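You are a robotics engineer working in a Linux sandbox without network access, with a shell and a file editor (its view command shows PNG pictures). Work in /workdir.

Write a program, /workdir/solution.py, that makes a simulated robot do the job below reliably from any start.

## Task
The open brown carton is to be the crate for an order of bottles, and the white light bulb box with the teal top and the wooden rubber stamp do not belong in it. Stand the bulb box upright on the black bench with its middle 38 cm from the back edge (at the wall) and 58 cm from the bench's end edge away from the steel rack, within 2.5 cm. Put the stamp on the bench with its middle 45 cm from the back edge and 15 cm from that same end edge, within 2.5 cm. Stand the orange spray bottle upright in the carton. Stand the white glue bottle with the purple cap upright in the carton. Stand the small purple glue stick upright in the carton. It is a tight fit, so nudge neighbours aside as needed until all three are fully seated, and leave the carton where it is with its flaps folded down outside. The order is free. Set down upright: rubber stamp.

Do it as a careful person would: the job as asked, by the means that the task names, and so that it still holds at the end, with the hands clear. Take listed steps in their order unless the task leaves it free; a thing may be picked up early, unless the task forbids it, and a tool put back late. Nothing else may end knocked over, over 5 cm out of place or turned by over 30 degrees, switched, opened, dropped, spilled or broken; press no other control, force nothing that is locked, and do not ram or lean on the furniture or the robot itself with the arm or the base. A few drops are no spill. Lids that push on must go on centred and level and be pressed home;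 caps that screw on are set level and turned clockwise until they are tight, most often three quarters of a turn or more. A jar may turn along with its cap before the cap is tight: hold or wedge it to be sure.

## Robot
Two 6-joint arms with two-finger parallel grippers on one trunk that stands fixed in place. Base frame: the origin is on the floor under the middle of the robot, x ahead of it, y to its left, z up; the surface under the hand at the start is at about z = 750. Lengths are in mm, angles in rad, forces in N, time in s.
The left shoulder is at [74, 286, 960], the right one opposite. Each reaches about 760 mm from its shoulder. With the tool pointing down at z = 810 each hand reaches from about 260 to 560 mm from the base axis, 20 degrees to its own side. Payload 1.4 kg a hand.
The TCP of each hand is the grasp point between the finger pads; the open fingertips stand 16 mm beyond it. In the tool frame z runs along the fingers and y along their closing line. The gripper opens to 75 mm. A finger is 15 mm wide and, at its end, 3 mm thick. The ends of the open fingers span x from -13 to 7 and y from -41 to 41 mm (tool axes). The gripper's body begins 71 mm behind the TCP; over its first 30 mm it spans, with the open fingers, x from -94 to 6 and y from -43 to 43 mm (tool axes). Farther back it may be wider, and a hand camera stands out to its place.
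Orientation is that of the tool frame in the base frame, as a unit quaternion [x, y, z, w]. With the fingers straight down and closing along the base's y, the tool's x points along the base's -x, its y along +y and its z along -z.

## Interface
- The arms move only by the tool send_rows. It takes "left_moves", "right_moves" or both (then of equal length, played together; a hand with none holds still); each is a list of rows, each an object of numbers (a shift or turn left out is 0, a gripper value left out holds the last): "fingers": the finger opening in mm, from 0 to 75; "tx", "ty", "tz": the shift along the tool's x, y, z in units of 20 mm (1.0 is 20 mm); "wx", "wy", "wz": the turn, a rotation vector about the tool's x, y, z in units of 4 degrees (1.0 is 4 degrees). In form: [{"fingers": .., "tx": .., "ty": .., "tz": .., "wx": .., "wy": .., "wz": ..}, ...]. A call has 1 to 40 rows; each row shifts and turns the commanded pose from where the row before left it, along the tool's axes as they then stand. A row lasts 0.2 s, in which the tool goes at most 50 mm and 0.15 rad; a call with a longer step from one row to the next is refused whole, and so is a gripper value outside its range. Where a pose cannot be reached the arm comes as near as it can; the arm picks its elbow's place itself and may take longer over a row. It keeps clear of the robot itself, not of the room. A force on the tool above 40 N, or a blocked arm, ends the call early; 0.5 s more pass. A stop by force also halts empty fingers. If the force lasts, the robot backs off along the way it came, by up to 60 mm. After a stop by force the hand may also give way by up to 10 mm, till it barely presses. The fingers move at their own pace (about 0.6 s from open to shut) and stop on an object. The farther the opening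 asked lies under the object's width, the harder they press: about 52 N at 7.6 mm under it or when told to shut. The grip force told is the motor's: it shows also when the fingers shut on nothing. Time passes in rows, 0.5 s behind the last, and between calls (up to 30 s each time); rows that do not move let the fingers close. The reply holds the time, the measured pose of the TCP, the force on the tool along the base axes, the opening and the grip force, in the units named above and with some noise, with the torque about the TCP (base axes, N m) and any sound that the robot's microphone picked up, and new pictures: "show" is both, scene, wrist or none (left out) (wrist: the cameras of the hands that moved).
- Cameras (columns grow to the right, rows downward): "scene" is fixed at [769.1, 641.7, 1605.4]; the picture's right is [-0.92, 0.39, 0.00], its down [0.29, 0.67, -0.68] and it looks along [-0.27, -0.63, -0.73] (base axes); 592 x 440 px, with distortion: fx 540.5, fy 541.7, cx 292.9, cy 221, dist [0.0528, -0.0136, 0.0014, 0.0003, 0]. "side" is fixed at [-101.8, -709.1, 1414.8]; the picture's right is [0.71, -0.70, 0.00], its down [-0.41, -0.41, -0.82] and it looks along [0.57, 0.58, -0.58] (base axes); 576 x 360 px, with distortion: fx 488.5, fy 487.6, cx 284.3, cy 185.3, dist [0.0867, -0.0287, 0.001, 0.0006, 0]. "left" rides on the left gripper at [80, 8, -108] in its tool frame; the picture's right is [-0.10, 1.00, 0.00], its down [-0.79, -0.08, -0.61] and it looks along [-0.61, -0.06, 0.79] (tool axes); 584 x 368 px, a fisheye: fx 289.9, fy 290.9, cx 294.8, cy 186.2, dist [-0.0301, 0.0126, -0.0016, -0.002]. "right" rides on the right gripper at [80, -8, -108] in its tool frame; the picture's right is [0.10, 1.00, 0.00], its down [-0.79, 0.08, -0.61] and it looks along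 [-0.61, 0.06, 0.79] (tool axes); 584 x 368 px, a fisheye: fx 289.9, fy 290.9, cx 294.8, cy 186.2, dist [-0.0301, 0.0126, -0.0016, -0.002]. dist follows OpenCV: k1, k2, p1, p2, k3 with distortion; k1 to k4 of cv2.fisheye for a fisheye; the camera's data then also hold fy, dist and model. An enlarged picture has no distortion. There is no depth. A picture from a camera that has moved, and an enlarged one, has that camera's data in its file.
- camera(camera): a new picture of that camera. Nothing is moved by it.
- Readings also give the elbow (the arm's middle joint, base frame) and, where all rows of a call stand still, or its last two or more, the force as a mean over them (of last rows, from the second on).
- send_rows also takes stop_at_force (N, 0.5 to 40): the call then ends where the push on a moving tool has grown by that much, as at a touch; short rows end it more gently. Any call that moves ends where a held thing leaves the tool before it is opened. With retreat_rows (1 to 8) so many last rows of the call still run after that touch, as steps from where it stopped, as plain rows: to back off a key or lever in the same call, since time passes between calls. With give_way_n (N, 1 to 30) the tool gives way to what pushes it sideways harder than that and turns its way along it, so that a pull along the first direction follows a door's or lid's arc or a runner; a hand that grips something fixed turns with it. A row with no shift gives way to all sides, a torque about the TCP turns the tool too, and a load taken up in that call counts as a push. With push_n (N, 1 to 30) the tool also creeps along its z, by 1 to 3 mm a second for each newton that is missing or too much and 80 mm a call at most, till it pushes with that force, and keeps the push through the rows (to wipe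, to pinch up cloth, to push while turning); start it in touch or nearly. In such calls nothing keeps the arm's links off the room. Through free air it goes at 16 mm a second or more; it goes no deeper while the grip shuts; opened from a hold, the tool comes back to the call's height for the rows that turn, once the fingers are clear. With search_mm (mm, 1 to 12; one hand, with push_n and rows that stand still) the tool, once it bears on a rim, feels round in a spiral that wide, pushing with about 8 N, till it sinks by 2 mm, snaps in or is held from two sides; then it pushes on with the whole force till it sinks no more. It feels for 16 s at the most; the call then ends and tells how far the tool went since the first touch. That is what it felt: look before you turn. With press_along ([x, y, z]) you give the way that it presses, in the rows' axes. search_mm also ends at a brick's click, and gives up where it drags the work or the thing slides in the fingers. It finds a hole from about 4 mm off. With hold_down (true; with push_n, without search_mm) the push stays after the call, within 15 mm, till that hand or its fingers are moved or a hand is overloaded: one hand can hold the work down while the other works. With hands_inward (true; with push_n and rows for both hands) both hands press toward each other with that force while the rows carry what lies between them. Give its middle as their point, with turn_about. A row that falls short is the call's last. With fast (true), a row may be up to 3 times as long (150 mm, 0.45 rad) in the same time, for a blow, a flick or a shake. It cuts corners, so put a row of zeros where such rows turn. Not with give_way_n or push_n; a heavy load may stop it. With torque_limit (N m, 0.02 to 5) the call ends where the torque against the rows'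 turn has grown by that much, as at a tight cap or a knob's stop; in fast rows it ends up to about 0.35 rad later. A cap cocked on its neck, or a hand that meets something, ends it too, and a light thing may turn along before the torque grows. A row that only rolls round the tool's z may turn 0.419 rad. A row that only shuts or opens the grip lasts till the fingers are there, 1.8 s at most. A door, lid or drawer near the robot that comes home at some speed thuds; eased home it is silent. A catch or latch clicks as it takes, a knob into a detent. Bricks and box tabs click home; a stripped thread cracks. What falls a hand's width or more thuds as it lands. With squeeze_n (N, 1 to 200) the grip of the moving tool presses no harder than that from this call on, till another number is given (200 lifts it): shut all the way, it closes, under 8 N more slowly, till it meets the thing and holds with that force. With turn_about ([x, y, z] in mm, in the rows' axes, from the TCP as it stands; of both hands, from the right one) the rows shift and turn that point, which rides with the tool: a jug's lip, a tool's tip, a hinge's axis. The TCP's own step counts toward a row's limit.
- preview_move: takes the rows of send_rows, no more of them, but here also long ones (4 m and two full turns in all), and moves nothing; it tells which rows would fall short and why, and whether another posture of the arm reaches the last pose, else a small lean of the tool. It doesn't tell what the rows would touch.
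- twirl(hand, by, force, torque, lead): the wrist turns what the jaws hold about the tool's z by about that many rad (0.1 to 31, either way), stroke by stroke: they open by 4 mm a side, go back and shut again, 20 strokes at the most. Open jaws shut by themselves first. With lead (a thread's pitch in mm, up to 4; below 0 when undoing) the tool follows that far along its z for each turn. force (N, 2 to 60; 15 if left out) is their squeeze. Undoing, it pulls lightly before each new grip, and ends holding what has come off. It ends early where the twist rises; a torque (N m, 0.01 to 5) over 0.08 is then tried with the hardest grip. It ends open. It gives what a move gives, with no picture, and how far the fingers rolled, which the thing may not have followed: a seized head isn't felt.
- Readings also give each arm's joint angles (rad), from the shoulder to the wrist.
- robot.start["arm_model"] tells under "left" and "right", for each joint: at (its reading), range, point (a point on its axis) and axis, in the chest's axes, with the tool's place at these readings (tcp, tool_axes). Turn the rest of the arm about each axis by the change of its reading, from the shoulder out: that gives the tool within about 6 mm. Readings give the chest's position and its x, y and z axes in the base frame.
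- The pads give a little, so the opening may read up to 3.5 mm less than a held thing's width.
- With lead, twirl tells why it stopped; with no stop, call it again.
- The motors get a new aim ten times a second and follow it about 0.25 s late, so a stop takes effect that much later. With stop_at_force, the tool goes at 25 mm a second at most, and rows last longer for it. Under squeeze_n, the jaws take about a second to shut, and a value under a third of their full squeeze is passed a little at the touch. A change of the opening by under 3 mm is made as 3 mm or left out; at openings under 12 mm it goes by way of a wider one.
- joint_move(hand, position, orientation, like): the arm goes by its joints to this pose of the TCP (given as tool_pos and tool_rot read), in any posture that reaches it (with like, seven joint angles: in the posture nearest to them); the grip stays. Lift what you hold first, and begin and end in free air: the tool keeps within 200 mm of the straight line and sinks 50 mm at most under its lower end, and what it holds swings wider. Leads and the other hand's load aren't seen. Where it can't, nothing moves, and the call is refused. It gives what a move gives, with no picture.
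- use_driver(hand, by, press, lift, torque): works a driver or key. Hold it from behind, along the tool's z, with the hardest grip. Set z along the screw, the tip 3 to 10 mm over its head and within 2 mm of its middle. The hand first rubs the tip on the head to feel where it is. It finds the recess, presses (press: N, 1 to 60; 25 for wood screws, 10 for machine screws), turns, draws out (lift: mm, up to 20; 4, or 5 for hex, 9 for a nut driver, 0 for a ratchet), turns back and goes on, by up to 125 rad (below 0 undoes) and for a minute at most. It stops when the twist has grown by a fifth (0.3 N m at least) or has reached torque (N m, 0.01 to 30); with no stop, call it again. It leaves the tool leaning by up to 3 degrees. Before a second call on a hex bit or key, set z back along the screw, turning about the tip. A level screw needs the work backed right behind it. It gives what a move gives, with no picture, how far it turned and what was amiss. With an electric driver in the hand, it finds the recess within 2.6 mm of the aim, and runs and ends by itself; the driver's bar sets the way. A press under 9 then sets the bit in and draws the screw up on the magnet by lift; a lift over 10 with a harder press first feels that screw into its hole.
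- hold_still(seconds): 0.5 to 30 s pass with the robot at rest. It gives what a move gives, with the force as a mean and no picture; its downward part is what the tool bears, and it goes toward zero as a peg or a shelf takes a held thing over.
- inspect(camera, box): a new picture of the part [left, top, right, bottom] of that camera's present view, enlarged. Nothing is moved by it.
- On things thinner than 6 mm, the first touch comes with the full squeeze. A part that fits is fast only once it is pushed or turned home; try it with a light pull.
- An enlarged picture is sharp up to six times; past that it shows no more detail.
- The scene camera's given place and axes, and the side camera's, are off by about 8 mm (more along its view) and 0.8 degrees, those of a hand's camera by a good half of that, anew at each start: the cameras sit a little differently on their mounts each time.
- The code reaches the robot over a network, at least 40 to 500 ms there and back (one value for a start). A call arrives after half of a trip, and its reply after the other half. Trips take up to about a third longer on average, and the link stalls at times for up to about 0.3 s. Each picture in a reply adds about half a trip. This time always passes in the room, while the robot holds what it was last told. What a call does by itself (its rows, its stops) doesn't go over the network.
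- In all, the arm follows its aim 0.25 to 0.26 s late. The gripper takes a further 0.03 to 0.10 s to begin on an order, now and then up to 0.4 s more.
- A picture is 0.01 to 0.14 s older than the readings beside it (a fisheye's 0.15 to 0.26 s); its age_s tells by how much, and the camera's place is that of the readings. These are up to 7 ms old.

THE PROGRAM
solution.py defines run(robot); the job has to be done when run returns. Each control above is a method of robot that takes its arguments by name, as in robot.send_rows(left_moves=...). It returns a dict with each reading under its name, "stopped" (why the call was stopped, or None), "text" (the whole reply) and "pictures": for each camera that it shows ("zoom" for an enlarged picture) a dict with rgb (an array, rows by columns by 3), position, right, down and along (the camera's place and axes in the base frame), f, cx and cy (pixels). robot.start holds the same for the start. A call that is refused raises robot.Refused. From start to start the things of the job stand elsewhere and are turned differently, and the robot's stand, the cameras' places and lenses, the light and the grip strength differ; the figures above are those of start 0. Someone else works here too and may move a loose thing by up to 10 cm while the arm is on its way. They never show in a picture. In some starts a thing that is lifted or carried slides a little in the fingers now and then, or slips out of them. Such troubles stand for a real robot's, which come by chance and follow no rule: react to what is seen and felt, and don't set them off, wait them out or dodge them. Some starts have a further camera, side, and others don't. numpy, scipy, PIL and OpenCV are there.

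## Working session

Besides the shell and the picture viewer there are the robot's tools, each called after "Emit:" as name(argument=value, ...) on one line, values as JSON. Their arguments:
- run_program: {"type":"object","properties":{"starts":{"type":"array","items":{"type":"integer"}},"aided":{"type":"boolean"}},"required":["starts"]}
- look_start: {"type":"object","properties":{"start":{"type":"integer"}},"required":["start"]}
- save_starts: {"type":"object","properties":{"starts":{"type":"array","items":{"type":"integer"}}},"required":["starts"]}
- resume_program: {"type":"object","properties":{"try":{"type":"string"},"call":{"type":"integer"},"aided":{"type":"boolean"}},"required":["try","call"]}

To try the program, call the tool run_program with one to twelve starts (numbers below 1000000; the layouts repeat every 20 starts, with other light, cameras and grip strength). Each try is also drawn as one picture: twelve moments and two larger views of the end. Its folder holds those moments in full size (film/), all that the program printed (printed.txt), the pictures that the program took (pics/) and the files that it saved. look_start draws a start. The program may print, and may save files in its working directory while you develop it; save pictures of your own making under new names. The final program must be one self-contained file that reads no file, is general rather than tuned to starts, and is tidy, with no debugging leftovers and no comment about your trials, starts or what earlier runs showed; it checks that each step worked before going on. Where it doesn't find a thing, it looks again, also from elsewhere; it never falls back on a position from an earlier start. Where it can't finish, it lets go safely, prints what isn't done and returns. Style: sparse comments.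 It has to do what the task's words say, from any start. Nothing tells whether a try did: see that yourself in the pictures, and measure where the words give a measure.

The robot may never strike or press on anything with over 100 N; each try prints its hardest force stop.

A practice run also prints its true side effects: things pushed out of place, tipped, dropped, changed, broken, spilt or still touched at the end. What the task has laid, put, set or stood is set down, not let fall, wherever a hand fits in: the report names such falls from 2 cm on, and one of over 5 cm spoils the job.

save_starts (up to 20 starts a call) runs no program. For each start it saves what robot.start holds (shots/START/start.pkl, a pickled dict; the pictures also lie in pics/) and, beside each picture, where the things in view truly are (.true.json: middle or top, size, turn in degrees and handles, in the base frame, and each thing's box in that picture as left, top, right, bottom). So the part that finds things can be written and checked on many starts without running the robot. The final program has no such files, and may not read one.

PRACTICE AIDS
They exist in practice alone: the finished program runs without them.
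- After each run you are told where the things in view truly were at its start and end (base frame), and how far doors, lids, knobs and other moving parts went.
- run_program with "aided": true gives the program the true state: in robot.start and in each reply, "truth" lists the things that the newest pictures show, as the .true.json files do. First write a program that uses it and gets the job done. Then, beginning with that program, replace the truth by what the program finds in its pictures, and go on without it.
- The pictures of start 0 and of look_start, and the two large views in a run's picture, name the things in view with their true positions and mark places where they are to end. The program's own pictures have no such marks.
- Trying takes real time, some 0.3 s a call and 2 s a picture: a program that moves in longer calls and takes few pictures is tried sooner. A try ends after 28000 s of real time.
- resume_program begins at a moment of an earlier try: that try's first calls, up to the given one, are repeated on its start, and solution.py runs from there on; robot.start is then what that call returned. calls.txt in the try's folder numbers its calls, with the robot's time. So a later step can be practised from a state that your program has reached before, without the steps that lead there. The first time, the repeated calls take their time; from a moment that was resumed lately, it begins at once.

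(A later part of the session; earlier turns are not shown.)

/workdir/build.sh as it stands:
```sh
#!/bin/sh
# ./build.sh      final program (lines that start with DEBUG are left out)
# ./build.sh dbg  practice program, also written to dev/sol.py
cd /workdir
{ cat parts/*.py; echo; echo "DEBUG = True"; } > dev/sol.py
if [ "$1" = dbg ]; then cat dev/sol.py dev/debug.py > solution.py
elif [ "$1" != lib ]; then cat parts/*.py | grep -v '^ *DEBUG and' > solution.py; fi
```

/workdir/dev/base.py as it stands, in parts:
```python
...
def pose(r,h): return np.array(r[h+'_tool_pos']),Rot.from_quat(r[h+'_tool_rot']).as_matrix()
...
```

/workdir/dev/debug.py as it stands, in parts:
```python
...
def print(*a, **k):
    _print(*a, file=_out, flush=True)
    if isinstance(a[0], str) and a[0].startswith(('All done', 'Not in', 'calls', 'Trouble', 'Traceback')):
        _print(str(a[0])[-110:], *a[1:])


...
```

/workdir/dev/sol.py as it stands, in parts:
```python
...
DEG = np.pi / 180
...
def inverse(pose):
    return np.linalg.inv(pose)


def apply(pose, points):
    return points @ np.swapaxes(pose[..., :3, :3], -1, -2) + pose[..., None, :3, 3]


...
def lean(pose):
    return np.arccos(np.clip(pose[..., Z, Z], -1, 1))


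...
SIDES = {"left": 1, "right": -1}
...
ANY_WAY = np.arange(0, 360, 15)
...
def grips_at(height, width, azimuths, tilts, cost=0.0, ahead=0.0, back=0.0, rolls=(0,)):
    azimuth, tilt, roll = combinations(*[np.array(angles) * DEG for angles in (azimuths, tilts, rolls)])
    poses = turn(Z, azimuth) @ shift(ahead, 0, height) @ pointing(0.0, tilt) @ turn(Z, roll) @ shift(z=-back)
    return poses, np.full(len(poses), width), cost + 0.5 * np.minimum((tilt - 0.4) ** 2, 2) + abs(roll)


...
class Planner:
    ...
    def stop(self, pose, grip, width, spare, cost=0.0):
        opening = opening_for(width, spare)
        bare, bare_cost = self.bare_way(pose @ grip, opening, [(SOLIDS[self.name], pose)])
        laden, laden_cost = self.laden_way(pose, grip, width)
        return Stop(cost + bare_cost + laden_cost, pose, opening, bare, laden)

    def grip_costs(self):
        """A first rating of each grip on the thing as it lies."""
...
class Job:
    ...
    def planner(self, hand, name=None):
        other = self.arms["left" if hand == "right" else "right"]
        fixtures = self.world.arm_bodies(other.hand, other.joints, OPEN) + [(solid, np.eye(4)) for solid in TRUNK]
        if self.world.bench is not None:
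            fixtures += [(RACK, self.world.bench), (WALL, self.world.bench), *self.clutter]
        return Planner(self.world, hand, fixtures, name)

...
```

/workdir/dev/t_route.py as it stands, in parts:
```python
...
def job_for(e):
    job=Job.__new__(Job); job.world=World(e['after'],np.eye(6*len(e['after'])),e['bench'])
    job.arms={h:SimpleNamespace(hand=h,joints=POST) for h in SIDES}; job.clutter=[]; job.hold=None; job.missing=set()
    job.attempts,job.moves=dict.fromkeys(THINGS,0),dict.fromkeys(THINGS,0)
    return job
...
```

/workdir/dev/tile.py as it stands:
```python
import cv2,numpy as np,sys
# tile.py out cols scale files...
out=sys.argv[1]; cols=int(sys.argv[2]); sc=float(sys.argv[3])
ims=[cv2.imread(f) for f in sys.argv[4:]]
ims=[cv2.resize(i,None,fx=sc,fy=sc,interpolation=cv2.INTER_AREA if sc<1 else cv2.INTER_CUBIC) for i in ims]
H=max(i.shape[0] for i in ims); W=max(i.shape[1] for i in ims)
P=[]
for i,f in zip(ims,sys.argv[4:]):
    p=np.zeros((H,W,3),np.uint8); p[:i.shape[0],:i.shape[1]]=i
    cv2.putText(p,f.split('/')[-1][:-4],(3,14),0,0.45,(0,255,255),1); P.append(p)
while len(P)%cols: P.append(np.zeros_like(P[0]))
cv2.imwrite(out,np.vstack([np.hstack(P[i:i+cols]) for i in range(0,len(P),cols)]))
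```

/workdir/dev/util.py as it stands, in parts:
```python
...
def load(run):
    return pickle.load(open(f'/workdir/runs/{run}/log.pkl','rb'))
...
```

```bash
cd /workdir && grep -v "glide miss\|guess\|calibrate\|  look" runs/027_start934573/log.txt | cut -c1-230 | sed 's/carton@[^|]*|//' | head -120
```

```text
   NOTE cameras ['scene', 'right', 'left', 'side']
   bench 587.0 405.0 0.0 scores 38.3 29.9
   #1 call 35 t=735  box [-0.2  1.2 -0. ] y-0 l0.3/0 | stamp [-0.5  0.3 -0.4] y-0 l0.1/0 | spray [-0.5  0.5  0. ] y0 l0.2/0
   #2 call 39 t=735  box [-0.4  1.2 -0. ] y-0 l0.3/0 | stamp [-0.6  0.3 -0.5] y0 l0.1/0 | spray [-0.6  0.4  0.1] y0 l0.2/0
   NOTE drills {'tip': [], 'move': []}
PLAN glue left  6.3 1.9 tilt 56 [ -1.  -2. 143.] [ 426. -119.  753.] 0
   #3 call 46 t=779  glue [-0.3 -0.1 -0.2] y0 l32.8/33
   #4 call 50 t=783  glue [-0.3 -0.1 -0. ] y0 l32.7/33
   #5 call 54 t=786  glue [-0.2 -0.1  0.1] y1 l32.7/33
   shut 28.8
   held 0.87
   #6 call 60 t=798  glue [ 1.  -0.2 -0.3] y0 l32.3/32
   held 0.92
   #7 call 65 t=809  glue [ 1.4 -0.   0.3] y-1 l0.2/0
   held 0.9
   #8 call 69 t=812  glue [ 1.8 -0.5 -0.4] y0 l0.3/0
   held 0.87
   #9 call 73 t=816  glue [ 0.6 -0.9 -0.8] y-1 l0.3/0
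   held 0.87
   #10 call 77 t=821  glue [ 0.5 -0.8 -0.9] y0 l0.3/0
   held 0.82
   #11 call 82 t=825  glue [ 0.  -1.9 -0.5] y-0 l0.4/0
   down [ 0.8 -1.2 -0.2] -0.1 0.2
   #12 call 88 t=834  glue [ 1.  -0.2 -0.5] y-1 l0.2/0
   #13 call 94 t=847  box [0.8 1.2 0.1] y1 l0.2/0 | stamp [-0.5  0.3 -0.7] y1 l0.1/0 | stick [ 1.2  1.  -1.1] y0 l31.6/33 | glue [ 1.  -0.  -0.4] y-0 l0.1/0 | spray [-0.3 -0.   0.1] y0 l0
PLAN stick left  29.1 5.6 tilt 48 [ 7.  2. 91.] [ 481. -118.  753.] 0
   #14 call 100 t=876  stick [ 1.3  1.1 -1.1] y0 l31.7/33
   #15 call 104 t=881  stick [ 1.2  0.9 -1.1] y0 l31.7/33
   #16 call 111 t=888  stick [ 0.4  1.6 -2.1] y0 l31.7/33
   shut 8.0
Trouble: the glue stick was not gripped.
   #17 call 122 t=915  box [1.  0.9 0.1] y1 l0.2/0 | stamp [-0.5 -0.1 -0.7] y1 l0.1/0 | stick [30.5 21.1 33.9] y0 l31.7/90 | glue [ 1.9  2.6 -3.8] y-7 l75.6/78 | spray [-0.4 -0.4  0.1] y0
   #18 call 126 t=933  box [1.1 1.5 0.1] y1 l0.2/0 | stamp [-0.6  0.2 -0.7] y1 l0.1/0 | stick [30.5 21.2 33.9] y0 l31.7/90 | glue [ 1.9  2.4 -4.2] y-6 l75.8/78 | spray [-0.6 -0.1  0.1] y0
   #19 call 131 t=952  box [0.8 1.3 0.1] y0 l0.2/0 | stamp [-0.8 -0.  -0.7] y1 l0.2/0 | stick [30.4 21.1 33.9] y0 l31.7/90 | glue [ 1.8  2.5 -4.4] y-6 l75.2/78 | spray [-0.7 -0.9  0.1] y1
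   #20 call 136 t=969  box [0.8 1.4 0.1] y0 l0.2/0 | stamp [-0.8  0.1 -0.7] y1 l0.2/0 | stick [30.4 21.1 33.9] y0 l31.7/90 | glue [ 2.3  2.6 -4.5] y-6 l75.1/78 | spray [-0.6 -0.7  0.1] y1
   #21 call 141 t=984  box [1.  1.6 0.1] y0 l0.2/0 | stamp [-0.8  0.1 -0.8] y1 l0.2/0 | stick [30.4 21.1 33.8] y0 l31.7/90 | glue [ 2.4  2.7 -4.6] y-6 l74.9/78 | spray [-0.7 -0.7  0.1] y1
   #22 call 146 t=999  box [0.8 1.3 0.1] y0 l0.2/0 | stamp [-0.9 -0.2 -0.8] y1 l0.2/0 | stick [30.4 20.8 33.9] y0 l31.7/90 | glue [ 2.1  2.  -4.3] y-6 l73.9/78 | spray [-0.8 -1.3  0.1] y1
   #23 call 151 t=1017  box [0.8 1.9 0.1] y0 l0.2/0 | stamp [-0.8  0.2 -0.8] y1 l0.2/0 | stick [30.3 21.4 33.8] y0 l31.7/90 | glue [ 1.7  3.1 -4. ] y-6 l74.1/78 | spray [-0.9 -0.8  0.1] y
   #24 call 156 t=1035  box [0.5 1.7 0.1] y0 l0.2/0 | stamp [-1.  -0.3 -0.8] y1 l0.2/0 | stick [30.2 21.1 33.8] y0 l31.7/90 | glue [ 1.9  2.4 -4. ] y-6 l74.0/78 | spray [-1.  -0.9  0.1] y
PLAN spray left parks 0.5 12.1 tilt 35 [  0.   0. 209.] [463. 192. 750.] 0
   #25 call 162 t=1057  spray [-1.1 -0.9  0.1] y1 l0.4/0
   #26 call 166 t=1061  spray [-1.  -0.9  0.1] y1 l0.4/0
   #27 call 170 t=1065  spray [-1.1 -1.   0.2] y1 l0.4/0
   shut 23.8
   held 0.9
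   #28 call 176 t=1074  spray [-0.4 -1.3 -0.6] y0 l0.7/0
   held 0.86
   #29 call 180 t=1081  spray [-0.  -1.1 -0.6] y1 l0.0/0
   held 0.86
   #30 call 184 t=1084  spray [-0.  -0.9 -0. ] y0 l0.3/1
   held 0.85
   #31 call 189 t=1090  spray [-1.   0.3 -1. ] y-0 l0.3/1
   down [1.5 0.5 0.1] -0.1 0.3
   #32 call 195 t=1098  spray [-1.4 -0.9  0.1] y0 l0.3/0
   #33 call 200 t=1106  box [0.7 1.4 0.2] y1 l0.2/0 | stamp [-0.9 -0.2 -0.9] y0 l0.2/0 | stick [30.3 21.2 33.9] y0 l31.7/90 | glue [ 1.8  2.7 -4.1] y-6 l73.9/78 | spray [-1.2 -0.4  0.1] y
   #34 call 204 t=1116  box [0.8 1.6 0.2] y0 l0.2/0 | stamp [-0.8  0.1 -0.9] y1 l0.2/0 | stick [30.3 21.4 33.9] y0 l31.7/90 | glue [ 1.6  3.  -4.2] y-6 l73.7/78 | spray [-1.2 -0.3  0.1] y
   #35 call 210 t=1137  box [0.7 1.5 0.2] y0 l0.3/0 | stamp [-1.  -0.1 -0.9] y1 l0.2/0 | stick [30.2 21.2 33.9] y0 l31.7/90 | glue [ 1.4  2.2 -4.1] y-6 l73.6/78 | spray [-1.3 -0.5  0.1] y
   #36 call 216 t=1158  box [0.8 1.6 0.2] y0 l0.3/0 | stamp [-0.9  0.  -0.9] y1 l0.2/0 | stick [30.4 21.2 33.9] y0 l31.7/90 | glue [ 1.8  2.5 -4.1] y-6 l73.5/78 | spray [-1.2 -0.4  0.1] y
   #37 call 221 t=1172  box [1.  1.6 0.2] y0 l0.3/0 | stamp [-0.8 -0.1 -0.9] y1 l0.2/0 | stick [30.7 21.  33.9] y0 l31.7/90 | glue [ 2.   2.3 -4.1] y-6 l73.5/78 | spray [-0.9 -0.5  0.1] y
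   #38 call 226 t=1186  box [0.8 1.5 0.2] y0 l0.3/0 | stamp [-0.9 -0.3 -0.9] y1 l0.2/0 | stick [30.6 20.9 33.9] y0 l31.7/90 | glue [ 1.8  2.2 -4.2] y-6 l73.5/78 | spray [-1.1 -0.8  0.1] y
   #39 call 231 t=1202  box [1.2 1.5 0.2] y0 l0.3/0 | stamp [-0.6 -0.4 -0.9] y1 l0.2/0 | stick [30.8 20.9 33.9] y0 l31.7/90 | glue [ 2.1  3.  -4.1] y-6 l73.5/78 | spray [-0.9 -0.7  0. ] y
   #40 call 236 t=1220  box [0.7 1.5 0.2] y0 l0.3/0 | stamp [-0.9 -0.4 -0.9] y1 l0.2/0 | stick [30.9 20.6 33.9] y0 l31.7/90 | glue [ 2.1  2.4 -4.2] y-6 l73.5/78 | spray [-1.2 -0.9  0. ] y
PLAN spray left parks 0.3 15.1 tilt 30 [  0.   0. 209.] [463. 222. 750.] 0
   #41 call 242 t=1242  spray [-1.4 -1.2  0.1] y0 l0.4/0
   #42 call 246 t=1245  spray [-1.6 -1.1  0.1] y0 l0.4/0
   #43 call 250 t=1248  spray [-1.5 -0.7  0.1] y0 l0.4/0
   shut 23.8
   held 0.87
   #44 call 256 t=1257  spray [ 0.1 -1.4 -0.9] y0 l0.1/0
   held 0.87
   #45 call 260 t=1260  spray [ 0.4 -1.3  0.1] y-0 l0.3/0
   held 0.86
   #46 call 264 t=1264  spray [-0.9 -1.4 -0.3] y0 l0.2/1
   held 0.88
   #47 call 269 t=1269  spray [-1.  -1.  -0.9] y0 l0.2/1
   down [1.8 0.5 0.1] -0.1 0.2
   #48 call 275 t=1279  spray [-0.8 -1.4  0. ] y0 l0.3/0
   #49 call 280 t=1287  box [0.7 1.3 0.2] y1 l0.3/0 | stamp [-0.9 -0.1 -0.9] y0 l0.2/0 | stick [30.9 20.9 33.9] y0 l31.7/90 | glue [ 2.2  2.6 -4.2] y-7 l73.3/78 | spray [-0.5 -1.3  0.1] y
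   #50 call 284 t=1297  box [0.7 1.4 0.2] y0 l0.3/0 | stamp [-1.1  0.  -0.9] y0 l0.2/0 | stick [30.8 20.9 33.9] y0 l31.7/90 | glue [ 2.2  2.5 -4.2] y-6 l73.2/78 | spray [-0.5 -1.2  0.1] y
   #51 call 290 t=1317  box [0.7 1.4 0.2] y0 l0.3/0 | stamp [-1.2 -0.1 -0.9] y1 l0.2/0 | stick [30.7 20.9 33.9] y0 l31.7/90 | glue [ 1.5  2.2 -4.2] y-6 l73.3/78 | spray [-0.8 -1.2  0.1] y
   #52 call 296 t=1337  box [0.8 1.4 0.2] y0 l0.3/0 | stamp [-0.9 -0.1 -0.9] y1 l0.2/0 | stick [30.9 20.8 33.9] y0 l31.7/90 | glue [ 1.8  2.3 -4.2] y-6 l73.2/78 | spray [-0.7 -1.3  0. ] y
   #53 call 301 t=1352  box [0.8 1.8 0.2] y0 l0.3/0 | stamp [-1.   0.1 -0.9] y1 l0.2/0 | stick [30.8 21.1 33.9] y0 l31.7/90 | glue [ 1.5  3.1 -4.2] y-6 l73.2/78 | spray [-0.8 -1.   0. ] y
   #54 call 306 t=1368  box [0.8 1.6 0.3] y0 l0.3/0 | stamp [-1.  -0.2 -0.9] y1 l0.2/0 | stick [30.9 20.8 33.9] y0 l31.7/90 | glue [ 1.7  2.5 -4.2] y-6 l73.2/78 | spray [-0.6 -1.5  0. ] y
   #55 call 311 t=1384  box [0.9 1.7 0.3] y0 l0.3/0 | stamp [-0.9 -0.2 -0.9] y1 l0.2/0 | stick [31.  20.8 33.9] y0 l31.7/90 | glue [ 1.6  3.1 -4.2] y-6 l73.3/78 | spray [-0.6 -1.4 -0. ] y
   #56 call 316 t=1401  box [0.7 1.3 0.3] y0 l0.3/0 | stamp [-1.1 -0.4 -0.9] y1 l0.2/0 | stick [30.9 20.6 33.9] y0 l31.7/90 | glue [ 1.8  2.4 -4.2] y-6 l73.2/78 | spray [-0.7 -1.6 -0. ] y
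PLAN spray left parks 0.3 18.1 tilt 35 [  0.   0. 209.] [433. 192. 750.] 0
   #57 call 322 t=1424  spray [-1.  -1.6  0. ] y0 l0.4/0
   #58 call 326 t=1427  spray [-1.  -1.4  0. ] y0 l0.4/0
   #59 call 330 t=1430  spray [-1.2 -1.2  0.1] y0 l0.4/0
   shut 23.8
   held 0.86
   #60 call 336 t=1439  spray [-1.  -1.6 -0. ] y0 l0.6/0
   held 0.88
   #61 call 340 t=1443  spray [-0.  -1.8 -0.7] y0 l0.6/1
   held 0.88
   #62 call 344 t=1447  spray [-0.6 -1.6 -0.7] y0 l0.5/1
   held 0.88
   #63 call 349 t=1452  spray [-1.1 -0.8 -0.8] y1 l0.4/1
   down [ 2.1 -0.2  0.2] -0.0 0.4
   #64 call 355 t=1460  spray [-1.5 -1.   0.2] y1 l0.3/0
   #65 call 360 t=1467  box [0.8 1.5 0.3] y1 l0.3/0 | stamp [-1.1 -0.1 -0.9] y0 l0.2/0 | stick [30.9 20.8 33.9] y0 l31.7/90 | glue [ 1.7  2.8 -4.2] y-7 l73.2/78 | spray [-1.2 -0.6  0.2] y
   #66 call 364 t=1477  box [0.9 1.6 0.3] y1 l0.3/0 | stamp [-1.  -0.1 -0.9] y0 l0.2/0 | stick [30.9 20.8 33.9] y0 l31.7/90 | glue [ 1.7  2.8 -4.3] y-7 l73.2/78 | spray [-1.2 -0.6  0.2] y
   #67 call 370 t=1497  box [0.7 1.5 0.3] y0 l0.3/0 | stamp [-1.1 -0.2 -0.9] y1 l0.2/0 | stick [30.9 20.7 33.9] y0 l31.7/90 | glue [ 1.4  2.4 -4.2] y-6 l73.2/78 | spray [-1.3 -0.7  0.1] y
   #68 call 376 t=1516  box [0.9 1.7 0.3] y0 l0.3/0 | stamp [-1.1 -0.  -0.9] y1 l0.2/0 | stick [31.  20.8 33.9] y0 l31.7/90 | glue [ 1.5  2.3 -4.2] y-6 l73.3/78 | spray [-1.2 -0.6  0.1] y
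   #69 call 381 t=1532  box [0.8 1.7 0.3] y0 l0.3/0 | stamp [-1.1 -0.1 -0.9] y1 l0.2/0 | stick [31.1 20.6 33.9] y0 l31.7/90 | glue [ 1.5  2.2 -4.2] y-6 l73.3/78 | spray [-1.1 -0.7  0.2] y
   #70 call 386 t=1546  box [0.8 1.6 0.3] y0 l0.3/0 | stamp [-1.1 -0.2 -0.9] y1 l0.2/0 | stick [31.1 20.5 33.9] y0 l31.7/90 | glue [ 1.6  2.1 -4.3] y-6 l73.3/78 | spray [-1.1 -0.9  0.1] y
   #71 call 391 t=1564  box [0.9 1.8 0.3] y0 l0.3/0 | stamp [-1.1  0.  -0.9] y1 l0.2/0 | stick [36.3 17.7 33.9] y0 l31.6/90 | glue [ 1.4  2.9 -4.2] y-6 l73.3/78 | spray [-1.3 -0.6  0.1] y
   #72 call 396 t=1583  box [0.8 1.5 0.3] y0 l0.3/0 | stamp [-1.1 -0.3 -0.9] y1 l0.2/0 | stick [36.4 17.3 33.9] y0 l31.6/90 | glue [ 1.8  2.2 -4.2] y-6 l73.3/78 | spray [-1.1 -1.1  0.1] y
PLAN glue right parks 40.8 8.4 tilt 90 [ -1.   5. 141.] [673. -18. 750.] 0
   #73 call 403 t=1609  glue [ 3.2  5.6 -4.2] y-6 l73.3/78
   #74 call 409 t=1614  glue [-1.1  5.7 -3.6] y-10 l73.0/78
   #75 call 416 t=1624  glue [ 0.4  4.7 -3.6] y-11 l73.0/78
   shut 36.2
Trouble: the glue bottle was not gripped.
   #76 call 425 t=1647  box [1.2 1.4 0.2] y1 l0.3/0 | stamp [-0.8 -0.3 -0.9] y1 l0.2/0 | stick [44.1  1.5 33.7] y0 l31.6/90 | glue [ 7.4 -9.1 -2.6] y-5 l73.1/79 | spray [-0.8 -1.1  0.1] y
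   #77 call 429 t=1661  box [1.3 1.8 0.2] y1 l0.3/0 | stamp [-1.3  0.1 -0.9] y1 l0.2/0 | stick [44.   1.7 33.8] y0 l31.6/90 | glue [ 1.2  0.7 -2.4] y-3 l74.5/79 | spray [-1.1 -0.9  0.1] y
   #78 call 435 t=1680  box [1.2 1.7 0.2] y1 l0.3/0 | stamp [-1.3 -0.  -0.9] y1 l0.2/0 | stick [43.9  1.7 33.7] y0 l31.6/90 | glue [ 1.5  0.1 -2.1] y-1 l76.2/79 | spray [-1.5 -0.9  0.1] y
   #79 call 441 t=1699  box [1.4 1.5 0.2] y1 l0.3/0 | stamp [-1.2 -0.1 -0.9] y1 l0.2/0 | stick [44.1  1.7 33.7] y0 l31.6/90 | glue [ 1.8  0.2 -2.1] y-1 l76.2/79 | spray [-1.5 -1.   0.1] y
   #80 call 446 t=1714  box [1.5 1.7 0.2] y0 l0.3/0 | stamp [-1.1 -0.2 -0.9] y1 l0.2/0 | stick [44.1  1.6 33.7] y0 l31.6/90 | glue [ 1.7  0.  -2.1] y-1 l76.2/79 | spray [-1.5 -1.1  0.1] y
   #81 call 451 t=1727  box [1.3 1.7 0.2] y0 l0.3/0 | stamp [-1.4 -0.3 -0.9] y1 l0.2/0 | stick [44.   1.6 33.7] y0 l31.6/90 | glue [ 1.5 -0.  -2.1] y-1 l76.2/79 | spray [-1.5 -1.2  0.1] y
```

```bash
cd /workdir && ./build.sh lib; cd dev && export OMP_NUM_THREADS=1 OPENBLAS_NUM_THREADS=1 && cat > t_lean2.py <<'E'
from t_route import *
L=load('027_start934573')
for n in (2,13):
    e=[x for x in L if x['n']==n][0]; job=job_for(e); w=job.world
    if n==2:
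        e13=[x for x in L if x['n']==13][0]; w.state['stick']=e13['after']['stick']; w.state.pop('glue',None)
    loc=inverse(w.state['carton'])@w.state['stick']
    print(n,'foot',loc[:3,3],'top',apply(loc,np.array([[0,0,97.]])))
    def allgrips(name,pose):
        kinds=[grips_at(h,25,ANY_WAY,range(-160,161,8),back=b,rolls=(-20,0,20)) for h in (30,45,60,76,86) for b in (0,8,12)]
        grips,widths,liking=map(np.concatenate,zip(*kinds)); d=(pose@grips)[:,Z,Z]<-.3
        return grips[d],widths[d],liking[d]
    old=sol.grips_for
    for label,f,spare in (('now',old,13),('now7',old,7.5),('all',allgrips,7.5),('all5',allgrips,5)):
        sol.grips_for=f
        for h in SIDES:
            p=job.planner(h,'stick'); p.spare=spare; t=time.time(); c=p.grip_costs(); g=f('stick',w.state['stick'])[0]; k=np.argsort(c)[:6]
            st=[p.stop(w.state['stick'],g[i],25,spare).cost for i in k]
            print(label,h,len(c),c[k].round(1),np.round(st,1),g[k[0]][:3,3].round(),round(180-lean(g[k[0]])/DEG),round(time.time()-t))
    sol.grips_for=old
E
python t_lean2.py
```

```text
2 foot [ 23.84 -22.9    8.71] top [[ 73.63 -32.65  91.38]]
now left 1428 [15.6 16.3 17.5 17.5 17.5 17.6] [36.8 29.  27.6 27.5 28.5 31.3] [ 0.  0. 76.] 40 2
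now right 1428 [17.9 17.9 18.  18.  18.1 18.2] [32.4 32.4 32.2 32.2 31.6 33.2] [ 0.  0. 86.] 48 0
now7 left 1428 [16.8 17.6 17.6 17.8 18.7 19. ] [33.2 28.8 29.6 35.  31.9 34.7] [ 0.  0. 76.] 40 0
now7 right 1428 [18.3 18.3 18.4 18.8 18.8 18.8] [29.5  inf 35.  31.8 34.5 31.1] [ 0.  0. 76.] 56 0
all left 19080 [16.1 16.1 16.1 16.3 16.7 16.8] [27.8 28.8 28.9 30.  39.6 33.2] [ 7.  2. 95.] 40 1
all right 19080 [17.2 17.4 17.6 17.6 17.7 17.7] [24.4 28.8 26.  31.4 31.4 29.1] [ 3. 10. 91.] 64 1
all5 left 19080 [15.7 15.8 16.9 17.2 17.8 17.9] [34.5 22.7 34.8 42.4 23.5 32.5] [ 3. 10. 52.] 56 1
all5 right 19080 [17.4 17.6 18.2 18.2 18.3 18.4] [  21.9   34.3   33.    28.9 1015.5   20.8] [ 3. 10. 91.] 64 1
13 foot [ 24.35 -25.56   8.83] top [[ 73.86 -35.95  91.59]]
now left 1428 [15.6 16.4 16.9 17.  17.3 17.5] [36.8 33.3 27.5 28.  29.9 27.9] [ 0.  0. 76.] 40 1
now right 1428 [16.6 16.9 17.8 17.8 17.8 17.9] [30.3  inf 31.5 39.7 33.5 30.5] [ 0.  0. 86.] 56 0
now7 left 1428 [17.6 17.9 18.7 19.1 19.2 19.2] [32.5 35.  35.5 34.5 47.2 37.2] [ 0.  0. 76.] 40 0
now7 right 1428 [18.5 18.7 18.8 18.9 18.9 19.1] [  37.    34.    34.9   34.2   33.7 1612.7] [ 0.  0. 76.] 72 0
all left 19080 [16.5 16.6 16.8 17.  17.5 17.6] [50.9 33.5 33.7 32.2 32.8 32.5] [ 5. -0. 92.] 40 1
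all right 19080 [16.9 17.8 17.8 17.8 17.9 17.9] [ inf 28.7 25.4 29.4 30.  27.7] [-5.  5. 90.] 64 1
all5 left 19080 [17.9 17.9 18.1 18.1 18.8 18.8] [37.  30.4 33.8 53.7 36.1 33.7] [10. -0. 93.] 56 1
all5 right 19080 [19.  19.1 19.1 19.1 19.2 19.3] [41.9 27.5 30.5  inf  inf 36.3] [ 4.  8. 94.] 48 1
```

```bash
cd /workdir && grep -H "^PLAN" runs/01[1-5]*/log.txt runs/018*/log.txt runs/024*/log.txt | sed 's/parks//' | awk '{print $4, $5, $1, $2, $3}' | sort -rn | head -25; echo; grep -H "^PLAN" runs/01[1-5]*/log.txt | sed 's/parks//' | awk '{print $5, $4, $1, $2, $3}' | sort -rn | head -12; grep -h "^PLAN" runs/01[1-5]*/log.txt | wc -l
```

```text
44.5 8.9 runs/012_start72/log.txt:PLAN glue right
23.4 8.5 runs/015_start84/log.txt:PLAN stick right
18.5 0.7 runs/015_start101/log.txt:PLAN box right
18.2 4.6 runs/015_start98/log.txt:PLAN box right
18.2 1.0 runs/012_start69/log.txt:PLAN stamp left
17.2 0.9 runs/015_start110/log.txt:PLAN box right
17.0 1.9 runs/012_start79/log.txt:PLAN box right
15.7 0.9 runs/011_start49/log.txt:PLAN stamp left
14.9 5.2 runs/011_start49/log.txt:PLAN stamp right
12.2 16.7 runs/012_start69/log.txt:PLAN stick right
12.1 28.1 runs/012_start67/log.txt:PLAN box left
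12.1 28.0 runs/012_start67/log.txt:PLAN box left
12.0 28.0 runs/012_start67/log.txt:PLAN box left
12.0 28.0 runs/012_start67/log.txt:PLAN box left
12.0 28.0 runs/012_start67/log.txt:PLAN box left
11.9 28.1 runs/012_start67/log.txt:PLAN box left
11.9 28.1 runs/012_start67/log.txt:PLAN box left
11.9 28.1 runs/012_start67/log.txt:PLAN box left
11.9 28.0 runs/012_start67/log.txt:PLAN box left
11.9 28.0 runs/012_start67/log.txt:PLAN box left
11.9 1.0 runs/015_start89/log.txt:PLAN stamp left
10.5 14.2 runs/015_start89/log.txt:PLAN glue right
9.7 1.1 runs/011_start66/log.txt:PLAN box right
9.4 1.1 runs/015_start86/log.txt:PLAN box right
9.3 0.9 runs/018_start20461/log.txt:PLAN stamp left

28.1 12.1 runs/012_start67/log.txt:PLAN box left
28.1 11.9 runs/012_start67/log.txt:PLAN box left
28.1 11.9 runs/012_start67/log.txt:PLAN box left
28.1 11.9 runs/012_start67/log.txt:PLAN box left
28.0 12.1 runs/012_start67/log.txt:PLAN box left
28.0 12.0 runs/012_start67/log.txt:PLAN box left
28.0 12.0 runs/012_start67/log.txt:PLAN box left
28.0 12.0 runs/012_start67/log.txt:PLAN box left
28.0 11.9 runs/012_start67/log.txt:PLAN box left
28.0 11.9 runs/012_start67/log.txt:PLAN box left
16.7 12.2 runs/012_start69/log.txt:PLAN stick right
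15.9 2.8 runs/012_start67/log.txt:PLAN stick right
287
```

```bash
cd /workdir && for f in $(grep -l "left the tool\|slipped" runs/*/log.txt); do echo "== $f"; grep -v "glide miss\|guess\|calibrate\|  look" $f | sed 's/carton@[^|]*|//' | grep -B5 -A1 "Trouble.*\(left the tool\|slipped\)" | cut -c1-200 | grep -v "^   held"; done 2>&1 | head -120; grep -l "left the tool\|slipped" runs/*/printed.txt | tr '\n' ' '
```

```text
== runs/010_start46/log.txt
   #68 call 370 t=585  spray [ 1.   0.2 -0.3] y0 l0.4/0
   #69 call 374 t=588  spray [ 1.1  0.2 -0.3] y1 l0.3/0
   #70 call 378 t=592  spray [ 1.   0.  -0.3] y0 l0.3/0
   shut 23.9
   STOP stopped in row 30 (right hand): the held thing left the tool; the commanded pose is now the measured one stopped in row 30 (right hand): the held thing left the tool; the commanded pose is now
Trouble: stopped in row 30 (right hand): the held thing left the tool; the commanded pose is now the measured one.
   #71 call 384 t=605  spray [1.8 0.4 0.1] y1 l0.1/0
== runs/011_start59/log.txt
Trouble: the hand was held up.
   #20 call 118 t=272  stamp [-1.6  0.5 -1.9] y-0 l1.4/3
   STOP stopped in row 12 (left hand): the held thing left the tool; the commanded pose is now the measured one stopped in row 12 (left hand): the held thing left the tool; the commanded pose is now t
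Trouble: stopped in row 12 (left hand): the held thing left the tool; the commanded pose is now the measured one.
   #21 call 122 t=276  stamp [-0.6  0.4 -1.7] y1 l94.1/89
== runs/012_start61/log.txt
   #28 call 155 t=342  stamp [ 5.9 -0.7 -0.4] y-3 l93.3/89
   shut 30.0
   #29 call 160 t=348  stamp [4.9 0.8 0.3] y-2 l94.5/90
   STOP stopped in row 17 (left hand): the held thing left the tool; the commanded pose is now the measured one stopped in row 17 (left hand): the held thing left the tool; the commanded pose is now t
Trouble: stopped in row 17 (left hand): the held thing left the tool; the commanded pose is now the measured one.
   #30 call 164 t=353  stamp [ 6.7 -1.8  0.1] y-2 l0.1/0
== runs/012_start72/log.txt
   #51 call 252 t=530  glue [-0.  -1.2 -0.7] y0 l38.3/39
   #52 call 255 t=536  glue [ 0.4 -0.3 -0.7] y0 l38.1/39
   SOUND ['heard: thud']
   STOP stopped in row 39 (right hand): the held thing left the tool; the commanded pose is now the measured one stopped in row 39 (right hand): the held thing left the tool; the commanded pose is now
Trouble: stopped in row 39 (right hand): the held thing left the tool; the commanded pose is now the measured one.
   #53 call 259 t=546  glue [ -32.6 -291.3   97.3] y63 l38.1/90
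== runs/015_start117/log.txt
   #49 call 253 t=554  glue [-0.9  0.6  0.4] y1 l0.2/0
   shut 28.8
   #50 call 258 t=562  glue [-0.3  0.8 -0. ] y-1 l0.7/0
   STOP stopped in row 7 (right hand): the held thing left the tool; the commanded pose is now the measured one [] 0.0
Trouble: stopped in row 7 (right hand): the held thing left the tool; the commanded pose is now the measured one.
   #51 call 263 t=568  glue [-22.2 -47.3  -1.8] y3 l0.0/9
== runs/015_start84/log.txt
   #47 call 241 t=492  glue [-1.5 -0.6 -0. ] y0 l0.2/0
   #48 call 245 t=495  glue [-1.5 -0.8 -0. ] y0 l0.1/0
   #49 call 249 t=500  glue [-1.4 -0.8 -0. ] y-0 l0.1/0
   shut 28.8
   STOP stopped in row 8 (right hand): the held thing left the tool; the commanded pose is now the measured one [] 8.4
Trouble: stopped in row 8 (right hand): the held thing left the tool; the commanded pose is now the measured one.
   #50 call 254 t=510  glue [-1.9 -1.8 -0.9] y-1 l1.8/2
   #51 call 258 t=514  glue [-2.  -1.6 -1.5] y-1 l2.5/2
   STOP stopped in row 5 (right hand): the held thing left the tool; the commanded pose is now the measured one [] 0.0
Trouble: stopped in row 5 (right hand): the held thing left the tool; the commanded pose is now the measured one.
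   #52 call 263 t=522  glue [61.9 78.7 66.2] y-6 l0.0/90
== runs/024_start20461/log.txt
   #43 call 243 t=532  spray [-0.8  0.3  0.3] y0 l0.3/0
   #44 call 247 t=537  spray [-0.9  0.2  0.3] y0 l0.3/0
   #45 call 251 t=543  spray [-0.9  0.2  0.3] y0 l0.3/0
   shut 23.8
   STOP stopped in row 7 (left hand): the held thing left the tool; the commanded pose is now the measured one [] 0.0
Trouble: stopped in row 7 (left hand): the held thing left the tool; the commanded pose is now the measured one.
   #46 call 257 t=553  spray [-1.4 -0.1  0.1] y1 l0.1/0
runs/009_start27/printed.txt runs/009_start29/printed.txt runs/010_start46/printed.txt runs/011_start59/printed.txt runs/012_start61/printed.txt runs/012_start72/printed.txt runs/015_start117/printed.txt runs/015_start84/printed.txt runs/016_start1107/printed.txt runs/017_start102714/printed.txt runs/017_start20461/printed.txt runs/017_start388137/printed.txt runs/017_start934573/printed.txt runs/024_start20461/printed.txt 
```

```bash
cd /workdir/runs/017_start934573/pics && python ../../../dev/tile.py ../../../t.png 4 0.75 278_zoom.png 280_right.png 285_zoom.png 286_zoom.png 287_right.png 290_zoom.png 291_zoom.png 292_right.png 294_zoom.png 295_zoom.png 296_right.png 299_zoom.png 300_zoom.png 301_right.png 302_scene.png 303_side.png; sed -n '250,285p' ../calls.txt | tr '\n' ';'
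```

```text
250 434.0 s send_rows;251 440.9 s send_rows;252 441.1 s inspect;253 441.4 s inspect;254 441.6 s camera;255 446.2 s send_rows;256 450.7 s send_rows;257 450.9 s inspect;258 451.2 s inspect;259 451.4 s camera;260 454.0 s send_rows;261 454.2 s inspect;262 454.4 s inspect;263 454.7 s camera;264 457.0 s send_rows;265 457.2 s inspect;266 457.4 s inspect;267 457.7 s camera;268 458.3 s camera;269 458.5 s camera;270 474.0 s send_rows;271 474.1 s camera;272 474.4 s camera;273 474.7 s camera;274 474.9 s camera;275 484.4 s send_rows;276 484.6 s camera;277 484.8 s camera;278 485.1 s camera;279 493.2 s send_rows;280 502.9 s send_rows;281 504.8 s send_rows;282 505.0 s camera;283 505.2 s camera;284 505.5 s camera;285 514.6 s send_rows;
```

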